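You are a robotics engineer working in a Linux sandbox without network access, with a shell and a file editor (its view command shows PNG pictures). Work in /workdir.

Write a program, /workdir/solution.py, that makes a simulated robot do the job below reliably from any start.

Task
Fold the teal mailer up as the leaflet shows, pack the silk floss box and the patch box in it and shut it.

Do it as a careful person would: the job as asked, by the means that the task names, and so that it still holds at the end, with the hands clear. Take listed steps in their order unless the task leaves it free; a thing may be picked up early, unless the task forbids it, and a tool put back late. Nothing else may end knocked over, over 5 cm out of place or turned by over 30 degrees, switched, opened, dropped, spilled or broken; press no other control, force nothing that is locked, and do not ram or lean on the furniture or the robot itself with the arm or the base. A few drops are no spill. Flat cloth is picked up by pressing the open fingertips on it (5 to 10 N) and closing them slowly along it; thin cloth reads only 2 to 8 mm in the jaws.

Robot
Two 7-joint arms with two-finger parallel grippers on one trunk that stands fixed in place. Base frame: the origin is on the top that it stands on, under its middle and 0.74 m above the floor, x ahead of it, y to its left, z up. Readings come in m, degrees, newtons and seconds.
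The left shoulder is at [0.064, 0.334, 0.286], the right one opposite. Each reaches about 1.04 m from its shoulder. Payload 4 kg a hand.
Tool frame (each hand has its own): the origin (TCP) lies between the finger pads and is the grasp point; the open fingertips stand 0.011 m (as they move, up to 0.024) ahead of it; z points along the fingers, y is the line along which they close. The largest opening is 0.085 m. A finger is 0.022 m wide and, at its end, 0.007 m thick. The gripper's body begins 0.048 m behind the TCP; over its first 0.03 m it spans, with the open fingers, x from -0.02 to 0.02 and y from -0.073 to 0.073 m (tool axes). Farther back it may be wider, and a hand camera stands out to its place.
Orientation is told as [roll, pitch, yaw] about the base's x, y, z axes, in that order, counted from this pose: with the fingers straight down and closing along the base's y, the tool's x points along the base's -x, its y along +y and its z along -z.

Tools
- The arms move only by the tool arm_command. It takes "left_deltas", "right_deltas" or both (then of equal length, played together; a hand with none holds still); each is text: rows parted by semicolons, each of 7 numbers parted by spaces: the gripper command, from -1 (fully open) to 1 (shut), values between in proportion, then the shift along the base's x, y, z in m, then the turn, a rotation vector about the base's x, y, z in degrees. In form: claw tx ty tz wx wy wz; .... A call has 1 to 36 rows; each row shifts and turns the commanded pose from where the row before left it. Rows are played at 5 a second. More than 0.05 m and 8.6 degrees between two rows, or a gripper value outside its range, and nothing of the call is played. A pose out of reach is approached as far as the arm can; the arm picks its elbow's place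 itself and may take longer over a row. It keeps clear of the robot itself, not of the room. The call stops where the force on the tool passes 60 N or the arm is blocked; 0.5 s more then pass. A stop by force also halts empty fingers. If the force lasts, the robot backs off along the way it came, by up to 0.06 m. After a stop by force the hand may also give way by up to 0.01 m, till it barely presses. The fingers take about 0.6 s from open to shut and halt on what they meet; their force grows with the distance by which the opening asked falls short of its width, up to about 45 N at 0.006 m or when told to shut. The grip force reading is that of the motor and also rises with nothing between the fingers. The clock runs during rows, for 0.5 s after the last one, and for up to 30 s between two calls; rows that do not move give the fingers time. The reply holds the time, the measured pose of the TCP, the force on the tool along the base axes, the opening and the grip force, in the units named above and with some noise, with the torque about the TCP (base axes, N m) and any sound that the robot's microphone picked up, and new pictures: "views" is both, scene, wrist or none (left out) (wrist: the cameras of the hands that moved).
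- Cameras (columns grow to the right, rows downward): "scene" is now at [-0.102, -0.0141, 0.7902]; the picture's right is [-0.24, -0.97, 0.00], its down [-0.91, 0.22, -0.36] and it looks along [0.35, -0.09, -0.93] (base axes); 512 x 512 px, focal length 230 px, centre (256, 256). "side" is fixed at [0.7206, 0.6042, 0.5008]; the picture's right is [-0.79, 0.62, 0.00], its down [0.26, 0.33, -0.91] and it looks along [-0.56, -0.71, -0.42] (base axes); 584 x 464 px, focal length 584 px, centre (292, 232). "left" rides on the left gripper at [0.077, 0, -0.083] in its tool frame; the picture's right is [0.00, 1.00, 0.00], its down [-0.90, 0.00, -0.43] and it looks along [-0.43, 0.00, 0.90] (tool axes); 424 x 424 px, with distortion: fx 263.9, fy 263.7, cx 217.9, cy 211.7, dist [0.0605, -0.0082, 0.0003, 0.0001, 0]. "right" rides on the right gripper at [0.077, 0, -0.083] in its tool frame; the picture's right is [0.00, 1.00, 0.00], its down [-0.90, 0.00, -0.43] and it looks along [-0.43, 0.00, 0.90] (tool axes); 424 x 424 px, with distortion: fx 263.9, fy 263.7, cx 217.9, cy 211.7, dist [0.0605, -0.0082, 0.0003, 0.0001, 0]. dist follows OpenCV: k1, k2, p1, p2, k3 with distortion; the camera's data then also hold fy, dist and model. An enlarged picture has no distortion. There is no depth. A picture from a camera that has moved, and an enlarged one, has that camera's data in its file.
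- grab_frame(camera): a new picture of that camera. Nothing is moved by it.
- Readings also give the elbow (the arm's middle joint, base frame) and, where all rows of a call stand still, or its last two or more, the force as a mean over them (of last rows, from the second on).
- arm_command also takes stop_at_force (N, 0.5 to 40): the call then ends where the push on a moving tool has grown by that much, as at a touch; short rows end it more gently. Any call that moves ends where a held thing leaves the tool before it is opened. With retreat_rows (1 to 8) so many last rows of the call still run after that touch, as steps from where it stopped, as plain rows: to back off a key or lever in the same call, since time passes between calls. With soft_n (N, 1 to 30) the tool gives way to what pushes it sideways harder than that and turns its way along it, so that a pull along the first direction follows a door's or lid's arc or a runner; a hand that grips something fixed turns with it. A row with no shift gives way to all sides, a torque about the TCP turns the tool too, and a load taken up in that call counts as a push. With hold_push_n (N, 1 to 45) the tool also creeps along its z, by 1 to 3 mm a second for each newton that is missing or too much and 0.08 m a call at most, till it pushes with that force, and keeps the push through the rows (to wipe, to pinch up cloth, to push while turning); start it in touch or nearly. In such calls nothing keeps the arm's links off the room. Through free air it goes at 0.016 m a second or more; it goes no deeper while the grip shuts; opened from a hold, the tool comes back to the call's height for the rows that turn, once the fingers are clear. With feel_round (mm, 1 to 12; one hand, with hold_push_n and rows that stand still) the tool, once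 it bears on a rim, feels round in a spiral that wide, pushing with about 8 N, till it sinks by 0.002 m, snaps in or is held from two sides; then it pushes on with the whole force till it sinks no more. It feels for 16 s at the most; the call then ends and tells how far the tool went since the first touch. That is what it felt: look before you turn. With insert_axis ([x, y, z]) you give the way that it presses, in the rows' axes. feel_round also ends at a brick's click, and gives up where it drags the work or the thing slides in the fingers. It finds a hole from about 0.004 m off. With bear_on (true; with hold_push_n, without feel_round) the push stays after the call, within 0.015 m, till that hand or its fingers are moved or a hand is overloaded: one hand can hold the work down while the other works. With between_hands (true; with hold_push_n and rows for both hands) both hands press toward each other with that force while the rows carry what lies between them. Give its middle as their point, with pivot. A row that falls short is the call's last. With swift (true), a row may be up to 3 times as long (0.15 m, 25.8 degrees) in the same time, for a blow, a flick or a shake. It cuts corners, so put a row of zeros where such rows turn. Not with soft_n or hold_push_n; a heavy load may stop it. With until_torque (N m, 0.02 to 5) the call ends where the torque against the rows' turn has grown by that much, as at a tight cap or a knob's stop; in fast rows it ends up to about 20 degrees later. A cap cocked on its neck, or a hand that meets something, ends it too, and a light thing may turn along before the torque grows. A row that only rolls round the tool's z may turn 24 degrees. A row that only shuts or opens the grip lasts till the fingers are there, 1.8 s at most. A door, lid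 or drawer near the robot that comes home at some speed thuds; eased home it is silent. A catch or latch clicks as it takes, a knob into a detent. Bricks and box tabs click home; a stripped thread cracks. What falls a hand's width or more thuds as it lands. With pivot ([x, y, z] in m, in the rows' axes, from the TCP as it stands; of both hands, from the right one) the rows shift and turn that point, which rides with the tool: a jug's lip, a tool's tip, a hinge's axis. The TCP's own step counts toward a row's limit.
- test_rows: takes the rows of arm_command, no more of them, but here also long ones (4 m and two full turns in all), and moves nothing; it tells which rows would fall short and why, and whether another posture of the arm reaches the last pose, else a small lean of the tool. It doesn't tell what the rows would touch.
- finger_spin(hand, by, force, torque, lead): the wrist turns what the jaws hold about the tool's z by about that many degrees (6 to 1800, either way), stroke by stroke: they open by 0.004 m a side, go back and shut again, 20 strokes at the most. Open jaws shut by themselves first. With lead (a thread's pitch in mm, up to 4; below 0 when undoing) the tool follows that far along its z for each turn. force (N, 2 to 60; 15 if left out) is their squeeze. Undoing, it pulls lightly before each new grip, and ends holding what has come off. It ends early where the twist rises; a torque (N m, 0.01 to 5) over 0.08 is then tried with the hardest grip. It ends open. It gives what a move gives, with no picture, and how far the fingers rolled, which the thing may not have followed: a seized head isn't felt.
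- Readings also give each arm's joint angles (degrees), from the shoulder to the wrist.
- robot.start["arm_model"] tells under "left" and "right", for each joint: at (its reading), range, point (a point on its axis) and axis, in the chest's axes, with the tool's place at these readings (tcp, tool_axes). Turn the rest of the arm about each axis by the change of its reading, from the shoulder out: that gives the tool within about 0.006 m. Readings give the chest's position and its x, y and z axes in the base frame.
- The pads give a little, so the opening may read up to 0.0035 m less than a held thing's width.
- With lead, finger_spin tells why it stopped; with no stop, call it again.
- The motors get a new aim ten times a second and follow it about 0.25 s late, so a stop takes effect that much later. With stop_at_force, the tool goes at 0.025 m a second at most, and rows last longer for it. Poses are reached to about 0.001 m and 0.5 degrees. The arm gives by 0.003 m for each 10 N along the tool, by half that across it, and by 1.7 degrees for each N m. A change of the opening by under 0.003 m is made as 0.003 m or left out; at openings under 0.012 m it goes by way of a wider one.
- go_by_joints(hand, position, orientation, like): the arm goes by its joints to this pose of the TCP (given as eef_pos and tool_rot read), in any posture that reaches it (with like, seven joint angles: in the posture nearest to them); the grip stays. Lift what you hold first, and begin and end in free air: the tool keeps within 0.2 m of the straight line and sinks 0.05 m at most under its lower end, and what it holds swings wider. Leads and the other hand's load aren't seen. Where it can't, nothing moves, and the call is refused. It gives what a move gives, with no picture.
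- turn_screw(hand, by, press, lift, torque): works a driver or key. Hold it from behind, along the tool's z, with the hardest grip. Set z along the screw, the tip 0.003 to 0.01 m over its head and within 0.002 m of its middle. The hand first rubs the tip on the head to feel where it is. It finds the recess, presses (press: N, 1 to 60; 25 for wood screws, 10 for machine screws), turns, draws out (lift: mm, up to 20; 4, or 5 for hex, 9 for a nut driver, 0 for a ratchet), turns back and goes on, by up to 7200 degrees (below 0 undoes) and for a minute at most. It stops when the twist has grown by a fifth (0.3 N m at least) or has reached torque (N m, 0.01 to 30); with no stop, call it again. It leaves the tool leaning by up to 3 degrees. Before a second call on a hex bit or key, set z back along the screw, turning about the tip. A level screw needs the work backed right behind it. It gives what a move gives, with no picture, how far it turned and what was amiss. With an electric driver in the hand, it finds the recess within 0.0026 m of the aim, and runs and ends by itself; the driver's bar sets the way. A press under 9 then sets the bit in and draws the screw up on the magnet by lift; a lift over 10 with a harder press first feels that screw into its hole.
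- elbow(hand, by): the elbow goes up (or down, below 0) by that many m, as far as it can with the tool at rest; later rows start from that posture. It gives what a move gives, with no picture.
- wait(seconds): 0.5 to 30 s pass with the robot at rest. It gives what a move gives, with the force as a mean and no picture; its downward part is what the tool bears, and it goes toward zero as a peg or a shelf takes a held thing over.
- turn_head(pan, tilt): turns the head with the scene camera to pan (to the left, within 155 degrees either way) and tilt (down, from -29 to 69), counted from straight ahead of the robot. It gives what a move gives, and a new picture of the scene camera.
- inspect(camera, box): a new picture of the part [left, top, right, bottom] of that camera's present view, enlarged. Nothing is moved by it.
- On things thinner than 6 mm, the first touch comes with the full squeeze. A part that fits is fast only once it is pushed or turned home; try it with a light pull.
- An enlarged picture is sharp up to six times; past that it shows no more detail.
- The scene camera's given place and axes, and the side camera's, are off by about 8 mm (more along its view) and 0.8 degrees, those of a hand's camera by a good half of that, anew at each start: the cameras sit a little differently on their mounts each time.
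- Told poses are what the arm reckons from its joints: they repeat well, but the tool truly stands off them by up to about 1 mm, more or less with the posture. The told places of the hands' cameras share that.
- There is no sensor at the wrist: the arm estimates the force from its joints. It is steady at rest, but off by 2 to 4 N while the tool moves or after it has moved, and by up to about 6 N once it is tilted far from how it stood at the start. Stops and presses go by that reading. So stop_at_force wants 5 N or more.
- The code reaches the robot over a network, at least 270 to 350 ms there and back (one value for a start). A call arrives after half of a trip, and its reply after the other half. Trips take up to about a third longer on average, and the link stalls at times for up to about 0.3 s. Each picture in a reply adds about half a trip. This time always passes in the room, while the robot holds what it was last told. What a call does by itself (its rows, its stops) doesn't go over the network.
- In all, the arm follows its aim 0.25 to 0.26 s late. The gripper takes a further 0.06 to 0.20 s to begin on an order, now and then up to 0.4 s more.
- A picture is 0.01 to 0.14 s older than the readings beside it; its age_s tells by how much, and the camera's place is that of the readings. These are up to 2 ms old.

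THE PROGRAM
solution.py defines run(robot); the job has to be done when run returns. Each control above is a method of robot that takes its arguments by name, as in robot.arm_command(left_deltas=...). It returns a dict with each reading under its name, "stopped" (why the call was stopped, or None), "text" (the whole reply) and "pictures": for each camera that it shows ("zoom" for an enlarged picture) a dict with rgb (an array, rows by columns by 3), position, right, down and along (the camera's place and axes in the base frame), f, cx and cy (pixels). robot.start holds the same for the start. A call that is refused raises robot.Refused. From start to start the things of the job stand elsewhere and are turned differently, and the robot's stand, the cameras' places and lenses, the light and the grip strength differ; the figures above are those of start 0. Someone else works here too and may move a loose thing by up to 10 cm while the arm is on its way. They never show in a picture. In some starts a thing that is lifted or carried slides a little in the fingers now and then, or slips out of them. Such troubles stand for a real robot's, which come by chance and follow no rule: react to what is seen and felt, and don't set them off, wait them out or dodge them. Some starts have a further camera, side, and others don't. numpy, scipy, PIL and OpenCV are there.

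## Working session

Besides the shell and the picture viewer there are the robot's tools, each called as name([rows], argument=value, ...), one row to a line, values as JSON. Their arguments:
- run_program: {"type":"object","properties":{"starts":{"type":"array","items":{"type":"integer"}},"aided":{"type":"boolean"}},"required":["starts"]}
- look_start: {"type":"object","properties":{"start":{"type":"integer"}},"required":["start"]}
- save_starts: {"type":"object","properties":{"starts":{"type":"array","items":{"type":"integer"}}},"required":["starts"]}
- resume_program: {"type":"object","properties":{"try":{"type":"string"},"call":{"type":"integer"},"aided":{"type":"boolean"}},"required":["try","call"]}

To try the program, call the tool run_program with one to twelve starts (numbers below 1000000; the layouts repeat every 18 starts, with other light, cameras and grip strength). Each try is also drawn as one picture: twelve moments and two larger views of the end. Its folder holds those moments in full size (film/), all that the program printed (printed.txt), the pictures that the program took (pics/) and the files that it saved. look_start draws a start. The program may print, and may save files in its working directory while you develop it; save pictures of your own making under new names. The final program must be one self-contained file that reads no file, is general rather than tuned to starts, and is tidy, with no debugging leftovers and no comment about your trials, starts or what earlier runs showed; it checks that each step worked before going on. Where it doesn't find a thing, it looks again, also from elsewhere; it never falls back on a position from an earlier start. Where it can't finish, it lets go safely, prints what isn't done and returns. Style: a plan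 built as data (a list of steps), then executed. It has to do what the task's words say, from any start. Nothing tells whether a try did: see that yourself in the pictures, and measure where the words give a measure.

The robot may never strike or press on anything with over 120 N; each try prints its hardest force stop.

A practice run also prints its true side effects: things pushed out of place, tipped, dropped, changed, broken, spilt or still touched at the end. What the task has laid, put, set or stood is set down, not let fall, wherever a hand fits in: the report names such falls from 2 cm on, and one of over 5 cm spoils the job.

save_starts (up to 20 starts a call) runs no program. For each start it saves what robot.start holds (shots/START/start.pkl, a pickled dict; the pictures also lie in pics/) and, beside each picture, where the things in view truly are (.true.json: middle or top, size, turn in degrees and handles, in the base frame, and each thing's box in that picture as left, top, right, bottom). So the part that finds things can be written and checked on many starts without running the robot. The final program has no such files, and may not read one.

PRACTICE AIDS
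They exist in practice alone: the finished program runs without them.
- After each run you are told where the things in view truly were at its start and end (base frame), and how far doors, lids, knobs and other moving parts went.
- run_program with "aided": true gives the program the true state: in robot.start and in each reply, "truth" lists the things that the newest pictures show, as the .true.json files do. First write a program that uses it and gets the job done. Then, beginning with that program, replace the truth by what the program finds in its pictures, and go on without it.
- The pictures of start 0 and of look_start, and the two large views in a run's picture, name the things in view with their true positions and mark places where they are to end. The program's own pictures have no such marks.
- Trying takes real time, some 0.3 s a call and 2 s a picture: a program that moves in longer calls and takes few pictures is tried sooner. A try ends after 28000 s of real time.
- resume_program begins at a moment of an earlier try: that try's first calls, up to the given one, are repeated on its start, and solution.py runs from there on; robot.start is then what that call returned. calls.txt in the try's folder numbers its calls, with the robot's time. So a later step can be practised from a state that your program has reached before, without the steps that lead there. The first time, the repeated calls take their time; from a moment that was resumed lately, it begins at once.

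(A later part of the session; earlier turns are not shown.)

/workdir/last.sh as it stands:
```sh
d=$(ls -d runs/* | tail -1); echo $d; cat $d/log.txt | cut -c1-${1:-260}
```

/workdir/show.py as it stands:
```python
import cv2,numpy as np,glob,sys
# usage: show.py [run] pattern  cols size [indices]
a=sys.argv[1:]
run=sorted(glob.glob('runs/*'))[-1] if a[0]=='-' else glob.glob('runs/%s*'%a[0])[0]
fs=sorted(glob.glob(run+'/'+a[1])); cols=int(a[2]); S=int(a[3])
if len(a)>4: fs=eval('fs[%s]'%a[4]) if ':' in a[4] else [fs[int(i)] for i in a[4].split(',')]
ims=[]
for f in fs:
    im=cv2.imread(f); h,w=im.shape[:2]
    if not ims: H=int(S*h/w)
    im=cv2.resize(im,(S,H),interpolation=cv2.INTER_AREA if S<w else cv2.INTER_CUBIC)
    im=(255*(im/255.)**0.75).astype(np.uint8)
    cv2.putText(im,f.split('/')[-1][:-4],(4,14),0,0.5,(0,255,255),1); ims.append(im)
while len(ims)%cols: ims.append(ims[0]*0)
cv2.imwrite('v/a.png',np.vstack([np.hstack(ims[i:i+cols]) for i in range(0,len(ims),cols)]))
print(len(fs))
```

resume_program(try="046_start9", call=139, aided=true)

```text
start 9: the program ran to its end; ended at 338 s after 14 calls; force stops 0; side effects: none; picture: runs/047_start9/film.png
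truly, at the start (base frame, m): teal mailer middle [0.107, 0.148, 0.002], turned -175.0 degrees; silk floss box middle [0.166, -0.272, 0.008], turned -117.0 degrees; teal mailer inside top [0.107, 0.144, 0.003], turned -175.0 degrees; patch box middle [0.184, 0.39, 0.008], turned -107.0 degrees; teal mailer left inner wall middle [0.281, 0.162, 0.002], turned to -0.0 degrees (shut 90.0, open 0.0); teal mailer left wall top middle [0.25, 0.159, 0.002], turned to -0.0 degrees (shut 90.0, open 0.0); teal mailer left back ear middle [0.213, 0.082, 0.002], turned to 0.0 degrees (shut 90.0, open 0.0); teal mailer left outer wall middle [0.219, 0.157, 0.002], turned to -0.0 degrees (shut 90.0, open 0.0); teal mailer left lid wing middle [0.211, 0.006, 0.002], turned to 0.0 degrees (shut 90.0, open 0.0); teal mailer left front ear middle [0.201, 0.23, 0.002], turned to -0.0 degrees (shut 90.0, open 0.0); teal mailer back wall middle [0.113, 0.072, 0.002], turned to -0.0 degrees (shut 90.0, open 0.0)
truly, at the end (base frame, m): teal mailer middle [0.177, 0.03, 0.002], turned 116.0 degrees; silk floss box middle [0.166, -0.272, 0.008], turned -117.0 degrees; teal mailer inside top [0.174, 0.028, 0.003], turned 116.0 degrees; patch box middle [0.184, 0.39, 0.008], turned -107.0 degrees; teal mailer lid middle [0.094, -0.011, 0.094], turned to 0.4 degrees (shut 90.0, open 0.0); teal mailer front wall middle [0.231, 0.056, 0.027], turned to 64.6 degrees (shut 90.0, open 0.0); teal mailer back wall middle [0.123, 0.003, 0.027], turned to 63.7 degrees (shut 90.0, open 0.0); teal mailer left inner wall middle [0.216, -0.049, 0.063], turned to 63.1 degrees (shut 90.0, open 0.0); teal mailer tuck flap middle [0.077, -0.02, 0.16], turned to 27.7 degrees (shut 90.0, open 0.0); teal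 mailer right lid wing middle [0.054, 0.072, 0.094], turned to 0.3 degrees (shut 90.0, open 0.0); teal mailer left front ear middle [0.25, -0.026, 0.035], turned to 83.5 degrees (shut 90.0, open 0.0); teal mailer left back ear middle [0.177, -0.062, 0.035], turned to 83.4 degrees (shut 90.0, open 0.0); teal mailer left lid wing middle [0.135, -0.094, 0.094], turned to 0.3 degrees (shut 90.0, open 0.0); teal mailer left wall top middle [0.228, -0.074, 0.052], turned to 45.1 degrees (shut 90.0, open 0.0); teal mailer right front ear middle [0.19, 0.147, 0.024], turned to -13.0 degrees (shut 90.0, open 0.0); teal mailer right back ear middle [0.08, 0.094, 0.026], turned to -0.8 degrees (shut 90.0, open 0.0)
truly, parts that move: teal mailer left inner wall turns from 90 (shut) to 0 (open) degrees: -0 at the start, -0 to 108.7 on the way, 63.1 at the end; teal mailer left wall top turns from 90 (shut) to 0 (open) degrees: -0 at the start, -0 to 90.9 on the way, 45.1 at the end; teal mailer left back ear turns from 90 (shut) to 0 (open) degrees: 0 at the start, 0 to 89.2 on the way, 83.4 at the end; teal mailer left outer wall turns from 90 (shut) to 0 (open) degrees: -0 at the start, -0 to 89.5 on the way, 55.3 at the end; teal mailer left lid wing turns from 90 (shut) to 0 (open) degrees: 0 at the start, 0 to 0.3 on the way, 0.3 at the end; teal mailer left front ear turns from 90 (shut) to 0 (open) degrees: -0 at the start, -0 to 89.1 on the way, 83.5 at the end; teal mailer back wall turns from 90 (shut) to 0 (open) degrees: -0 at the start, -0 to 63.7 on the way, 63.7 at the end; teal mailer right front ear turns from 90 (shut) to 0 (open) degrees: -13.3 at the start, -13.3 to -13 on the way, -13 at the end
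```

```bash
cd /workdir && sh last.sh 300 | sed 's/fe+=-1[34]//; s/tuck=28//' | cut -c1-190 | grep -v '^left_\|^right_[jeft]\|^chest'; python3 show.py - 'pics/*zoom.png' 2 512
```

```text
runs/047_start9
[1 314s] start: front=64 back=64  fe-=89 be-=89 o-=90 t-=70 i-=108 | [0.177, 0.03, 0.002] 116  
[2 316s] x 0.079 z 0.075 g 0.000 F [ 0. -0.  1.] grip 30: front=64 back=64  fe-=83 be-=83 o-=56 t-=51 i-=63 | [0.177, 0.03, 0.002] 116  lag [-0.4 -0.1  0.2] gap 0.0000 slack 19 room 0.008
[3 318s] x 0.079 z 0.064 g 0.000 F [-2. -1. -0.] grip 30: front=64 back=64  fe-=83 be-=83 o-=56 t-=51 i-=63 | [0.177, 0.03, 0.002] 116  lag [ 0.   0.1 -0.5] gap 0.0000 slack 18 room 0.010
[4 319s] x 0.079 z 0.061 g 0.000 F [-0. -1. -0.] grip 30: front=64 back=64  fe-=83 be-=83 o-=55 t-=54 i-=64 | [0.177, 0.03, 0.002] 116  lag [ 0.2  0.4 -0.3] gap 0.0000 slack 17 room 0.011
[5 321s] x 0.079 z 0.058 g 0.000 F [-1. -0.  7.] grip 30: front=64 back=64  fe-=84 be-=84 o-=55 t-=53 i-=65 | [0.177, 0.03, 0.002] 116  lag [0.4 0.4 1.9] gap 0.0000 slack 16 room 0.012
[6 322s] x 0.079 z 0.055 g 0.000 F [ 0.  0. 12.] grip 30: front=64 back=64  fe-=84 be-=84 o-=56 t-=49 i-=69 | [0.177, 0.03, 0.002] 116  lag [0.5 0.3 4.6] gap 0.0000 slack 16 room 0.013
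[7 323s] x 0.079 z 0.051 g 0.000 F [ 0.  2. 24.] grip 30: front=64 back=64  fe-=86 be-=86 o-=57 t-=44 i-=75 | [0.177, 0.03, 0.002] 116  lag [ 1.5 -0.1  8.2] gap 0.0000 slack 15 room 0.015
time: 323.1
right_contact_force: [-2.0, -0.6, 23.8]
right_grip_force: 30.5
right joints allow a turn about the tool's z of: [90.0, -280.0]
head pan, tilt: [5.7, 63.7]
['stopped', 'text', 'time', 'left_eef_pos', 'left_tool_rot', 'left_contact_force', 'left_ft_torque', 'left_finger_gap', 'left_grip_force', 'left_joint angles', 'left_elbow', 'right_eef_pos',
[8 325s] end: front=65 back=64  fe-=84 be-=83 o-=57? t-=45 i-=63 | [0.177, 0.03, 0.002] 116  
[14 336s] end: front=65 back=64   fe-=84 be-=83 o-=55? t-=45 i-=63 | [0.177, 0.03, 0.002] 116  
3
```

View /workdir/v/a.png

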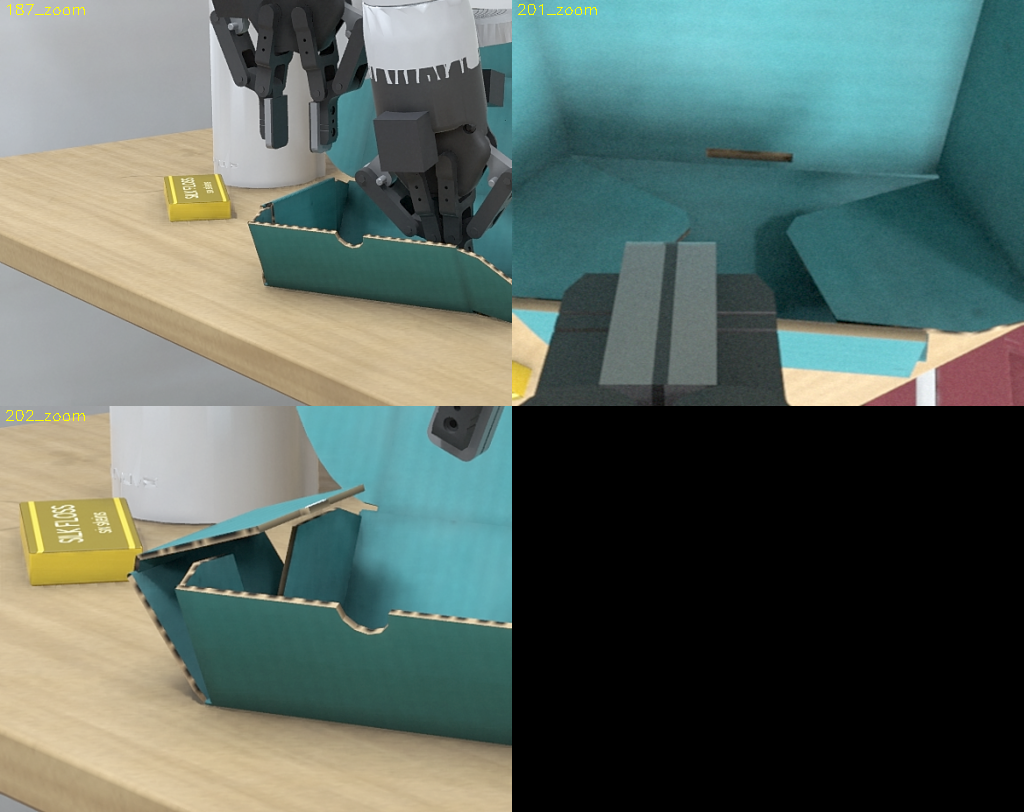

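```bash
cd /workdir && ls && wc -l src/*.py dev/*.py && cat mk.sh last.sh
```

```text
dev
last.sh
mk.sh
pics
runs
shots
show.py
solution.py
src
start0
v
   86 src/a_head.py
  113 src/b_model.py
  290 src/c_arms.py
   50 src/d_truth.py
  141 src/e_push.py
  142 src/e_skill.py
   46 src/e_wall.py
   76 src/f_carry.py
   64 src/g_front.py
   48 src/h_side.py
   32 dev/e1.py
   11 dev/e10.py
   11 dev/e11.py
   17 dev/e12.py
   14 dev/e13.py
   18 dev/e14.py
   22 dev/e15.py
   18 dev/e16.py
   17 dev/e2.py
   33 dev/e3.py
   15 dev/e4.py
   14 dev/e5.py
   16 dev/e6.py
   24 dev/e7.py
   19 dev/e8.py
   14 dev/e9.py
   39 dev/kin.py
   75 dev/lib0.py
   74 dev/lib1.py
   33 dev/mock.py
   14 dev/rect.py
   10 dev/t.py
   14 dev/t_ear.py
   12 dev/t_front.py
   12 dev/t_push.py
   22 dev/tab.py
 1656 total
cat src/*.py dev/$1.py > solution.py
d=$(ls -d runs/* | tail -1); echo $d; cat $d/log.txt | cut -c1-${1:-260}
```

```bash
cd /workdir && cat src/a_head.py src/b_model.py
```

```text
"""Fold the teal mailer as its leaflet shows, pack the two boxes in it and shut it.

Lengths are in metres and angles in degrees.  The mailer's own frame has its origin on the
table under the middle of its floor, x along its length and y from the front wall to the lid.
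"""
import itertools
import re
from collections import namedtuple

import cv2
import numpy as np
from scipy.optimize import least_squares
from scipy.spatial.distance import cdist
from scipy.spatial.transform import Rotation

# ---------------------------------------------------------------- geometry

X, Y, UP = np.eye(3)
LEVEL = np.zeros(3)


class Failure(Exception):
    """A step could not be carried out."""


def sin(angle):
    return np.sin(np.radians(angle))


def cos(angle):
    return np.cos(np.radians(angle))


def wrap(angle):
    return (angle + 180) % 360 - 180


def norm(v):
    return np.linalg.norm(v, axis=-1)


def unit(v):
    return np.asarray(v, float) / max(norm(v), 1e-12)


def cross(a, b):
    return np.array([a[1] * b[2] - a[2] * b[1], a[2] * b[0] - a[0] * b[2],
                     a[0] * b[1] - a[1] * b[0]])


def flat(v):
    return np.asarray(v, float) * [1, 1, 0]


def heading(azimuth):
    return np.array([cos(azimuth), sin(azimuth), 0.0])


def azimuth_of(v):
    return np.degrees(np.arctan2(v[1], v[0]))


def turn(vector):
    """The matrix of a rotation vector."""
    return cv2.Rodrigues(np.radians(np.asarray(vector, float)))[0]


def turn_between(start, end):
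    return Rotation.from_matrix(end @ start.T).as_rotvec(degrees=True)


def rod(start, end, radius):
    """Obstacles are rows of spheres (x, y, z, radius); these fill a rod with round ends."""
    count = int(norm(np.subtract(end, start)) / max(0.6 * radius, 0.008)) + 2
    return np.c_[np.linspace(start, end, count), np.full(count, radius)]


def joined(*obstacles):
    return np.vstack([np.zeros((0, 4)), *obstacles])


def clearance(some, others):
    gaps = cdist(some[:, :3], others[:, :3]) - some[:, 3:] - others[:, 3]
    return gaps.min(initial=1.0)


# ---------------------------------------------------------------- the mailer

CARD = 0.003                    # thickness
HALF_LENGTH, HALF_WIDTH = 0.0833, 0.0475        # of the floor, from crease to crease
WALL = 0.0568                   # height of a wall
EAR_X, EAR = 0.080, 0.0427      # where an ear's crease is, and its length
TOP, INNER = 0.0068, 0.0538     # the strip on top of a side wall, and the inner wall
LID, TUCK = 0.0912, 0.050
WING_X, WING = 0.0723, 0.047
LID_Y = HALF_WIDTH + WALL
SIDES = (1, -1)

Panel = namedtuple("Panel", "parent crease outward outline")


def both_halves(half):
    return half + [(-x, y) for x, y in reversed(half)]


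def cut_blank():
    """The panels as they lie in the flat blank, each after the one that it hangs on."""
    a, b = HALF_LENGTH, HALF_WIDTH
    top_x, inner_x, end_x = a + WALL, a + WALL + TOP, a + WALL + TOP + INNER
    tuck_y, end_y = LID_Y + LID, LID_Y + LID + TUCK
    ear = [(EAR_X, 0.0505), (0.119, 0.0505), (0.1227, 0.054), (0.1227, 0.0862),
           (0.098, 0.1005), (EAR_X, 0.1018)]
    wing = [(WING_X, 0.107), (0.0775, 0.1072), (0.088, 0.1115), (0.100, 0.121),
            (0.1105, 0.1325), (0.1193, 0.1455), (0.1193, 0.1715), (WING_X, 0.188)]
    panels = {
        "floor": (None, (0, 0), Y, both_halves([(a, -b), (a, b)])),
        "front": ("floor", (0, -b), -Y, both_halves(
            [(EAR_X, -b), (EAR_X, -0.1035), (0.0103, -0.1035), (0.0085, -0.0975),
             (0.004, -0.094)])),
        "back": ("floor", (0, b), Y, both_halves([(EAR_X, b), (EAR_X, LID_Y)])),
        "lid": ("back", (0, LID_Y), Y, both_halves([(WING_X, LID_Y), (WING_X, tuck_y)])),
        "tuck": ("lid", (0, tuck_y), Y, both_halves(
            [(0.067, tuck_y), (0.067, 0.2255), (0.0655, 0.2332), (0.0611, 0.2396),
             (0.0547, 0.244), (0.047, end_y)]))}
    for s in SIDES:
        for name, parent, x, outline in (
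                ("front ear", "front", EAR_X, [(x, -y) for x, y in ear]),
                ("back ear", "back", EAR_X, ear),
                ("wing", "lid", WING_X, wing),
                ("outer", "floor", a,
                 [(a, -0.0487), (top_x, -0.0487), (top_x, 0.0487), (a, 0.0487)]),
                ("top", ("outer", s), top_x,
                 [(top_x, -0.0445), (inner_x, -0.0445), (inner_x, 0.0445), (top_x, 0.0445)]),
                ("inner", ("top", s), inner_x,
                 [(inner_x, -0.044), (end_x, -0.0417), (end_x, 0.0417), (inner_x, 0.044)])):
            panels[name, s] = (parent, (s * x, 0), s * X, [(s * u, v) for u, v in outline])
    return {name: Panel(parent, np.r_[crease, CARD / 2], outward,
                        np.array([(u, v, CARD / 2) for u, v in outline]))
            for name, (parent, crease, outward, outline) in panels.items()}


def fill(outline):
    """Small spheres along an outline and over the area inside it."""
    rim = joined(*(rod(a, b, 0.002) for a, b in zip(outline, np.roll(outline, -1, 0))))
    contour = np.float32(outline[:, :2] * 1000)
    grid = itertools.product(*(np.arange(v.min() + 0.007, v.max(), 0.012) for v in outline.T[:2]))
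    return joined(rim, *([x, y, CARD / 2, 0.002] for x, y in grid
                         if cv2.pointPolygonTest(contour, (x * 1000, y * 1000), True) > 3))


PANELS = cut_blank()
PANEL_SPHERES = {name: fill(panel.outline) for name, panel in PANELS.items()}


class Mailer:
    """Where the mailer stands and how far each of its creases is folded."""

    def __init__(self, middle, yaw, folds=None):
        self.middle, self.yaw = flat(middle), wrap(yaw)
        self.folds = {**dict.fromkeys(PANELS, 0.0), **(folds or {})}
        self.axes = turn(yaw * UP)
        self.x, self.y = self.axes.T[:2]

    def at(self, x, y, z=0.0):
        return self.middle + self.axes @ [x, y, z]

    def folded(self, folds):
        return Mailer(self.middle, self.yaw, {**self.folds, **folds})

    def moved(self, middle, yaw):
        return Mailer(middle, yaw, self.folds)

    def placings(self):
        """Per panel, the turn and shift that take it from the flat blank to the base frame."""
        placed = {None: (self.axes, self.middle)}
        for name, panel in PANELS.items():
            R, t = placed[panel.parent]
            fold = turn(cross(panel.outward, UP) * self.folds[name])
            placed[name] = (R @ fold, t + R @ (panel.crease - fold @ panel.crease))
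        return placed

    def on(self, name, x, y, lift=0.0):
        """Where a point of the flat blank is now; lift is toward the panel's inner face."""
        R, t = self.placings()[name]
        return R @ [x, y, CARD / 2 + lift] + t

    def outlines(self):
        placed = self.placings()
        return {name: panel.outline @ placed[name][0].T + placed[name][1]
                for name, panel in PANELS.items()}

    def spheres(self, names=PANELS):
        """The raised parts of these panels, as obstacles."""
        placed = self.placings()
        cloud = joined(*(np.c_[PANEL_SPHERES[name][:, :3] @ placed[name][0].T + placed[name][1],
                               PANEL_SPHERES[name][:, 3]] for name in names))
        return cloud[cloud[:, 2] > 0.007]
```

```bash
cd /workdir && cat src/c_arms.py src/d_truth.py
```

```text
# ---------------------------------------------------------------- arms and hands

HANDS = ("left", "right")
OTHER = {"left": "right", "right": "left"}
WIDEST = 0.085
PAD_WIDTH, PAD_THICKNESS = 0.022, 0.0047
UPPER_ARM, FOREARM, HAND_LENGTH = 0.4208, 0.3143, 0.3095
POINTING_DOWN = np.diag([-1.0, 1.0, -1.0])

# The post that carries the scene camera: its foot, its bracket and its pole.
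POST = joined(rod((0, 0, 0), (0, 0, 0.03), 0.05), rod((-0.06, 0, 0.1), (0.045, 0, 0.1), 0.025),
              rod((-0.02, 0, 0.1), (-0.11, 0, 0.85), 0.028))
# Spheres (tool x, y, z, radius) round the gripper's body, its cameras and the wrist.
HAND_BODY = np.array(
    [(0, 0, -0.085, 0.039), (0, 0, -0.125, 0.044), (0, 0, -0.17, 0.047), (0, 0, -0.215, 0.047),
     (0, 0, -0.26, 0.047), (0, 0, -0.31, 0.06), (0.08, 0, -0.09, 0.024),
     (0.055, 0, -0.115, 0.018), (0.058, 0.028, -0.16, 0.022), (0.058, -0.028, -0.16, 0.022),
     (-0.043, 0, -0.105, 0.021), (0, 0.047, -0.068, 0.018), (0, -0.047, -0.068, 0.018),
     (0, 0.04, -0.09, 0.022), (0, -0.04, -0.09, 0.022)])

Pose = namedtuple("Pose", "p R gap")


def tip_reach(gap):
    """How far the fingertips stand ahead of the TCP at this opening."""
    return np.sqrt(0.0575 ** 2 - (gap / 2 - 0.0055) ** 2) - 0.033


def attitude(camera, lean=LEVEL):
    """Tool axes: camera toward one level direction, wrist leaning by another (in degrees)."""
    x = unit(flat(camera))
    return turn(cross(UP, lean)) @ np.c_[x, cross(-UP, x), -UP]


def tip_at(point, R, gap=0.0, x=0.0, y=0.0):
    """The pose that puts the place (x, y) of the plane of the fingertips on a point."""
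    return Pose(point - R @ [x, y, tip_reach(gap)], R, gap)


def tip_of(pose, x=0.0, y=0.0):
    return pose.p + pose.R @ [x, y, tip_reach(pose.gap)]


def tip_corners(R, gap=0.0):
    """The outer corners of the fingertips, from the point between them."""
    return np.array([R @ [i * PAD_WIDTH / 2, j * (gap / 2 + PAD_THICKNESS), 0]
                     for i in SIDES for j in SIDES])


def shifted(pose, by):
    return pose._replace(p=pose.p + by)


def above_table(pose):
    lowest = tip_of(pose)[2] + tip_corners(pose.R, pose.gap)[:, 2].min()
    return shifted(pose, max(0, 0.001 - lowest) * UP)


def hand_spheres(pose):
    reach = tip_reach(pose.gap)
    fingers = [(0, s * (pose.gap / 2 + out), reach - back, radius) for s in SIDES
               for out, back, radius in ((0.002, 0.011, 0.011), (0.006, 0.03, 0.013),
                                         (0.015, 0.052, 0.018))]
    spheres = np.vstack([fingers, HAND_BODY])
    return np.c_[spheres[:, :3] @ pose.R.T + pose.p, spheres[:, 3]]


Posture = namedtuple("Posture", "elbow wrist slack zero_roll")


class Arm:
    """One arm, reckoned with its elbow up, and the pose that its hand was last sent to."""

    def __init__(self, start, side):
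        model = start["arm_model"][side]
        points = np.array(model["point"]) @ np.array(start["chest axes"]) + start["chest position"]
        self.shoulder = np.r_[points[0, :2], points[1, 2]]
        self.sign = 1 if side == "left" else -1
        self.base = rod(flat(self.shoulder), self.shoulder, 0.052)
        self.pose = None

    def parked(self):
        return Pose(np.array([0.27, self.sign * 0.54, 0.27]), attitude(X), self.pose.gap)

    def posture(self, p, pointing):
        """Elbow and wrist for a hand, with the degrees left to the joints' ends."""
        wrist = p - HAND_LENGTH * pointing
        span = np.clip(norm(wrist - self.shoulder), 0.12, UPPER_ARM + FOREARM - 1e-3)
        along = unit(wrist - self.shoulder)
        ahead = (UPPER_ARM ** 2 - FOREARM ** 2 + span ** 2) / (2 * span)
        elbow = (self.shoulder + ahead * along
                 + np.sqrt(UPPER_ARM ** 2 - ahead ** 2) * unit(UP - along[2] * along))
        forearm = unit(wrist - elbow)
        bend, cock = np.degrees(np.arccos(np.clip(
            [unit(elbow - self.shoulder) @ forearm, forearm @ pointing], -1, 1)))
        slack = min(145 - bend, bend - 20, 117 - cock, cock - 12,
                    300 * (norm(flat(wrist - self.shoulder)) - 0.12))
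        return Posture(elbow, wrist, slack, unit(forearm - (forearm @ pointing) * pointing))

    def roll(self, pose):
        """The angle of the last joint."""
        zero, (camera, _, pointing) = self.posture(pose.p, pose.R[:, 2]).zero_roll, pose.R.T
        return np.degrees(np.arctan2(cross(zero, camera) @ pointing, zero @ camera))

    def slack(self, pose):
        return min(self.posture(pose.p, pose.R[:, 2]).slack, (170 - abs(self.roll(pose))) / 2)

    def links(self, pose):
        elbow, wrist = self.posture(pose.p, pose.R[:, 2])[:2]
        return joined(rod(self.shoulder, elbow, 0.07), rod(elbow, wrist, 0.055))

    def spheres(self, pose):
        return joined(self.base, self.links(pose), hand_spheres(pose))

    def room(self, pose, obstacles):
        """The least distance of hand and arm from the obstacles and from the arm's own base."""
        hand = hand_spheres(pose)
        return min(clearance(joined(hand, self.links(pose)), obstacles), clearance(hand, self.base),
                   (hand[6:, 2] - hand[6:, 3]).min())

    def blend(self, start, end, rolls, swing=False):
        """Poses from start to end, straight or swinging round the base, rolling evenly."""
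        angles = [azimuth_of(pose.p - self.shoulder) * swing for pose in (start, end)]
        (p0, z0), (p1, z1) = (np.array([pose.p - self.shoulder, pose.R[:, 2]]) @ turn(angle * UP)
                              for pose, angle in zip((start, end), angles))
        count = int(max(norm(end.p - start.p) / 0.04, abs(rolls[1] - rolls[0]) / 15,
                        abs(angles[1] - angles[0]) / 8, norm(z1 - z0) / 0.12)) + 1
        poses = []
        for k in np.arange(1, count) / count:
            swung = turn(np.interp(k, (0, 1), angles) * UP)
            p, z = self.shoulder + swung @ (p0 + k * (p1 - p0)), swung @ unit(z0 + k * (z1 - z0))
            x = turn(z * np.interp(k, (0, 1), rolls)) @ self.posture(p, z).zero_roll
            poses.append(Pose(p, np.c_[x, cross(z, x), z], end.gap))
        return poses + [end]


class Rig:
    """Moves both hands through lists of absolute poses and keeps what the robot reports."""

    def __init__(self, robot):
        self.robot = robot
        self.reading = robot.start
        self.arms = {side: Arm(robot.start, side) for side in HANDS}
        self.furniture = joined()
        self.heard = ""
        for side, arm in self.arms.items():
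            arm.pose = self.measured(side)

    def note(self, reply):
        self.reading = reply
        self.heard += reply["text"]
        return reply

    def measured(self, side):
        R = Rotation.from_euler("xyz", self.reading[side + "_tool_rot"], degrees=True).as_matrix()
        return Pose(np.array(self.reading[side + "_eef_pos"]), R @ POINTING_DOWN,
                    float(np.clip(self.reading[side + "_finger_gap"], 0, WIDEST)))

    def lag(self, side):
        """How far the hand is held off its commanded place: the arm's spring tells the load."""
        return self.measured(side).p - self.arms[side].pose.p

    def steps(self, side, path, step):
        """The path cut into poses that are one row apart."""
        pose, poses = self.arms[side].pose, []
        for goal in path:
            spin = turn_between(pose.R, goal.R)
            count = max(1, int(np.ceil(max(norm(goal.p - pose.p) / step, norm(spin) / 8.4) - 1e-6)))
            poses += [Pose(pose.p + k * (goal.p - pose.p), turn(k * spin) @ pose.R, goal.gap)
                      for k in np.arange(1, count + 1) / count]
            pose = goal
        return poses

    def play(self, side, path, step=0.03, **options):
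        """Follow a path, `step` metres a row; tells why the hand was stopped, if it was.

        Card that slides off the fingers ends a call too; then the rest is played."""
        arm, stops = self.arms[side], 0
        while path:
            path = self.steps(side, path, step)
            poses = [arm.pose] + path[:36]
            shifts = np.diff(np.round([pose.p - arm.pose.p for pose in poses], 4), axis=0)
            rows = [np.r_[1 - 2 * b.gap / WIDEST, shift, turn_between(a.R, b.R)]
                    for a, b, shift in zip(poses, poses[1:], shifts)]
            text = "; ".join(" ".join(f"{v:.5f}" for v in row) for row in rows)
            reply = self.note(self.robot.arm_command(
                **{side + "_deltas": text}, views="none", **options))
            stopped = reply["stopped"]
            if "out of reach" in reply["text"] and norm(self.measured(side).p - poses[-1].p) > 0.004:
                stopped = stopped or "out of reach"
            if not stopped:
                arm.pose, path = poses[-1]._replace(p=arm.pose.p + shifts.sum(0)), path[36:]
                continue
            row = re.search(r"row (\d+)", stopped)
            done = min(int(row.group(1)), len(rows)) - 1 if row else 0
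            arm.pose, stops = self.measured(side)._replace(gap=path[done].gap), stops + 1
            if "left the tool" not in stopped or stops > 5:
                return stopped
            path = path[done:]
        return None

    def move(self, side, path, step=0.03):
        stopped = self.play(side, path, step)
        if stopped:
            raise Failure(f"the {side} hand was stopped: {stopped}")

    def withdraw(self, side, by, gap=None, step=0.02):
        """Back the hand off from where it is."""
        pose = self.arms[side].pose
        self.play(side, [Pose(self.measured(side).p + by, pose.R, pose.gap if gap is None else gap)],
                  step)

    def obstacles(self, side, *things, alone=False):
        other = self.arms[OTHER[side]]
        return joined(POST, self.furniture, other.spheres(other.parked() if alone else other.pose),
                      *things)

    def fits(self, side, poses, *things, room=0.008, alone=False):
        """Whether the arm can take these poses; `alone` reckons with the other one parked."""
        arm = self.arms[side]
        if any(arm.slack(pose) < 2 for pose in poses):
            return False
        obstacles = self.obstacles(side, *things, alone=alone)
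        return all(arm.room(pose, obstacles) > room for pose in poses)

    def routes(self, side, goal):
        """Ways to a pose: straight, then ever higher and wider arches."""
        arm = self.arms[side]
        start = arm.pose._replace(gap=goal.gap)
        roll = arm.roll(start)
        roll += 360 * round((arm.sign * self.reading[side + "_joint angles"][6] - roll) / 360)
        rolls = (roll, arm.roll(goal))
        yield arm.blend(start, goal, rolls)
        for height, bulge, swing in itertools.product(
                (0.12, 0.2, 0.28), (0, 0.08, 0.16), (False, True)):
            a, b = (shifted(pose, max(0, height - pose.p[2]) * UP) for pose in (start, goal))
            turns = (roll + wrap(arm.roll(a) - roll), rolls[1] + wrap(arm.roll(b) - rolls[1]))
            over = arm.blend(a, b, turns, swing)
            over = [shifted(pose, bulge * sin(180 * (i + 1) / len(over)) * X)
                    for i, pose in enumerate(over)]
            yield (arm.blend(start, a, (roll, turns[0])) + over
                   + arm.blend(b, goal, (turns[1], rolls[1])))
        chance = np.random.default_rng(0)
        for _ in range(150):
            a, b = (Pose(pose.p - chance.uniform(0.02, 0.2) * pose.R[:, 2] + chance.normal(0, 0.04, 3),
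                         turn(chance.normal(0, 12, 3)) @ pose.R, goal.gap) for pose in (start, goal))
            turns = (roll + wrap(arm.roll(a) - roll), rolls[1] + wrap(arm.roll(b) - rolls[1]))
            yield (arm.blend(start, a, (roll, turns[0])) + arm.blend(a, b, turns, chance.random() < 0.5)
                   + arm.blend(b, goal, (turns[1], rolls[1])))

    def find_route(self, side, goal, *things):
        """The roomiest way to a pose, clear of the robot, the furniture and the things, or None."""
        arm, obstacles = self.arms[side], self.obstacles(side, *things)

        def margin(pose):
            return min(arm.room(pose, obstacles), arm.slack(pose) / 450)

        ends = [(pose.p, margin(pose) - 0.002) for pose in (arm.pose._replace(gap=goal.gap), goal)]
        best = (-0.016, None)
        for route in self.routes(side, goal):
            merit = np.inf
            for pose in route:
                wanted = min(0.02, *(had + 0.1 * norm(pose.p - p) for p, had in ends))
                merit = min(merit, margin(pose) - wanted)
                if merit <= best[0]:
                    break
            best = max(best, (merit, route), key=lambda entry: entry[0])
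            if merit >= 0:
                break
        if best[0] < 0: print('TIGHT',side,round(best[0],4),arm.pose.p,goal.p) #DBG
        return best[1]

    def travel(self, side, goal, *things):
        route = self.find_route(side, goal, *things)
        if not route:
            raise Failure(f"no free way for the {side} hand")
        self.move(side, route, 0.048)

    def park(self, side, *things):
        arm = self.arms[side]
        if norm(arm.pose.p - arm.parked().p) > 0.03:
            self.travel(side, arm.parked(), *things)

    def park_both(self, *things):
        first = next((side for side in HANDS
                      if self.find_route(side, self.arms[side].parked(), *things)), "left")
        self.park(first, *things)
        self.park(OTHER[first], *things)


import builtins
np.set_printoptions(precision=4, suppress=True, linewidth=200)
_log=open('log.txt','w')
def print(*a): builtins.print(*a,file=_log,flush=True)
TRUE={'front wall':'front','back wall':'back','lid':'lid','tuck flap':'tuck'}
for _s,_n in((1,'right'),(-1,'left')):
    for _a,_b in(('front ear','front ear'),('back ear','back ear'),('outer wall','outer'),('wall top','top'),('inner wall','inner'),('lid wing','wing')): TRUE[_n+' '+_a]=(_b,_s)
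def short(k): return k if isinstance(k,str) else ''.join(w[0] for w in k[0].split())+'+-'[k[1]<0]
class Spy:
    """wraps the robot: keeps the truth, logs odd replies"""
    def __init__(s,robot):
        s._r=robot; s.T={}; s.start=robot.start; s.Refused=robot.Refused; s.seen={}; s.n=0; s.time=0; s.take(robot.start); s.cams=dict(robot.start.get('pictures') or {})
    def take(s,r):
        s.time=r.get('time',s.time)
        for x in r.get('truth') or []: k=x['name'].replace('teal mailer ',''); s.T[k]=x; s.seen[k]=s.n
    def __getattr__(s,k):
        f=getattr(s._r,k)
        def g(**kw):
            r=f(**kw); s.n+=1; s.take(r)
            if k=='grab_frame': s.cams.update(r['pictures'])
            if k in('arm_command','go_by_joints'):
                ex=[l[:170] for l in r['text'].split('\n') if l and not l.startswith(('left_','right_','time','chest','head')) and 'joints allow' not in l and 'as was asked' not in l]
                if ex: print('   !',s.n,ex)
            return r
        return g
    def mailer(s):
        m=s.T['teal mailer']
        return Mailer(m['centre'],m['yaw'],{v:s.T[k]['now'] for k,v in TRUE.items() if k in s.T})
    def text(s):
        m=s.T['teal mailer']
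        return ' '.join('%s=%.0f%s'%(short(v),s.T[k]['now'],'?'*(s.seen[k]<s.n)) for k,v in TRUE.items() if k in s.T and abs(s.T[k]['now'])>1.5)+' | %s %.0f %s'%(m['centre'],m['yaw'],m['tilt'] or '')
    def zoom(s,cam,p,size=0.3):
        if cam not in s.cams: s.grab_frame(camera=cam)
        c=s.cams[cam]
        d=np.array(p)-c['position']; z=d@c['along']; u=c['cx']+c['f']*(d@c['right'])/z; v=c['cy']+c['f']*(d@c['down'])/z; r=c['f']*size/2/z
        H,W=c['rgb'].shape[:2]
        return s.inspect(camera=cam,box=[int(max(0,u-r)),int(max(0,v-r)),int(min(W,u+r)),int(min(H,v+r))])
def dbg(job,tag,side=None):
    r=job.rig; e=''
    if side:
        a=r.arms[side]; e='lag %s gap %.4f slack %.0f room %.3f'%((job.mailer.axes.T@r.lag(side)*1e3).round(1),r.reading[side+'_finger_gap'],a.slack(a.pose),a.room(a.pose,r.obstacles(side)))
    print('[%d %.0fs] %s:'%(job.robot.n,job.robot.time,tag),job.robot.text(),e)
class Job:
    def __init__(s,robot):
        s.robot=Spy(robot); s.rig=Rig(s.robot); s.boxes={}
        if 'teal mailer' not in s.robot.T: s.robot.grab_frame(camera='scene')
        s.mailer=s.robot.mailer()
    def look(s,*a,**k):
        s.mailer=s.robot.mailer(); return s.mailer
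    def things(s): return s.mailer.spheres()
```

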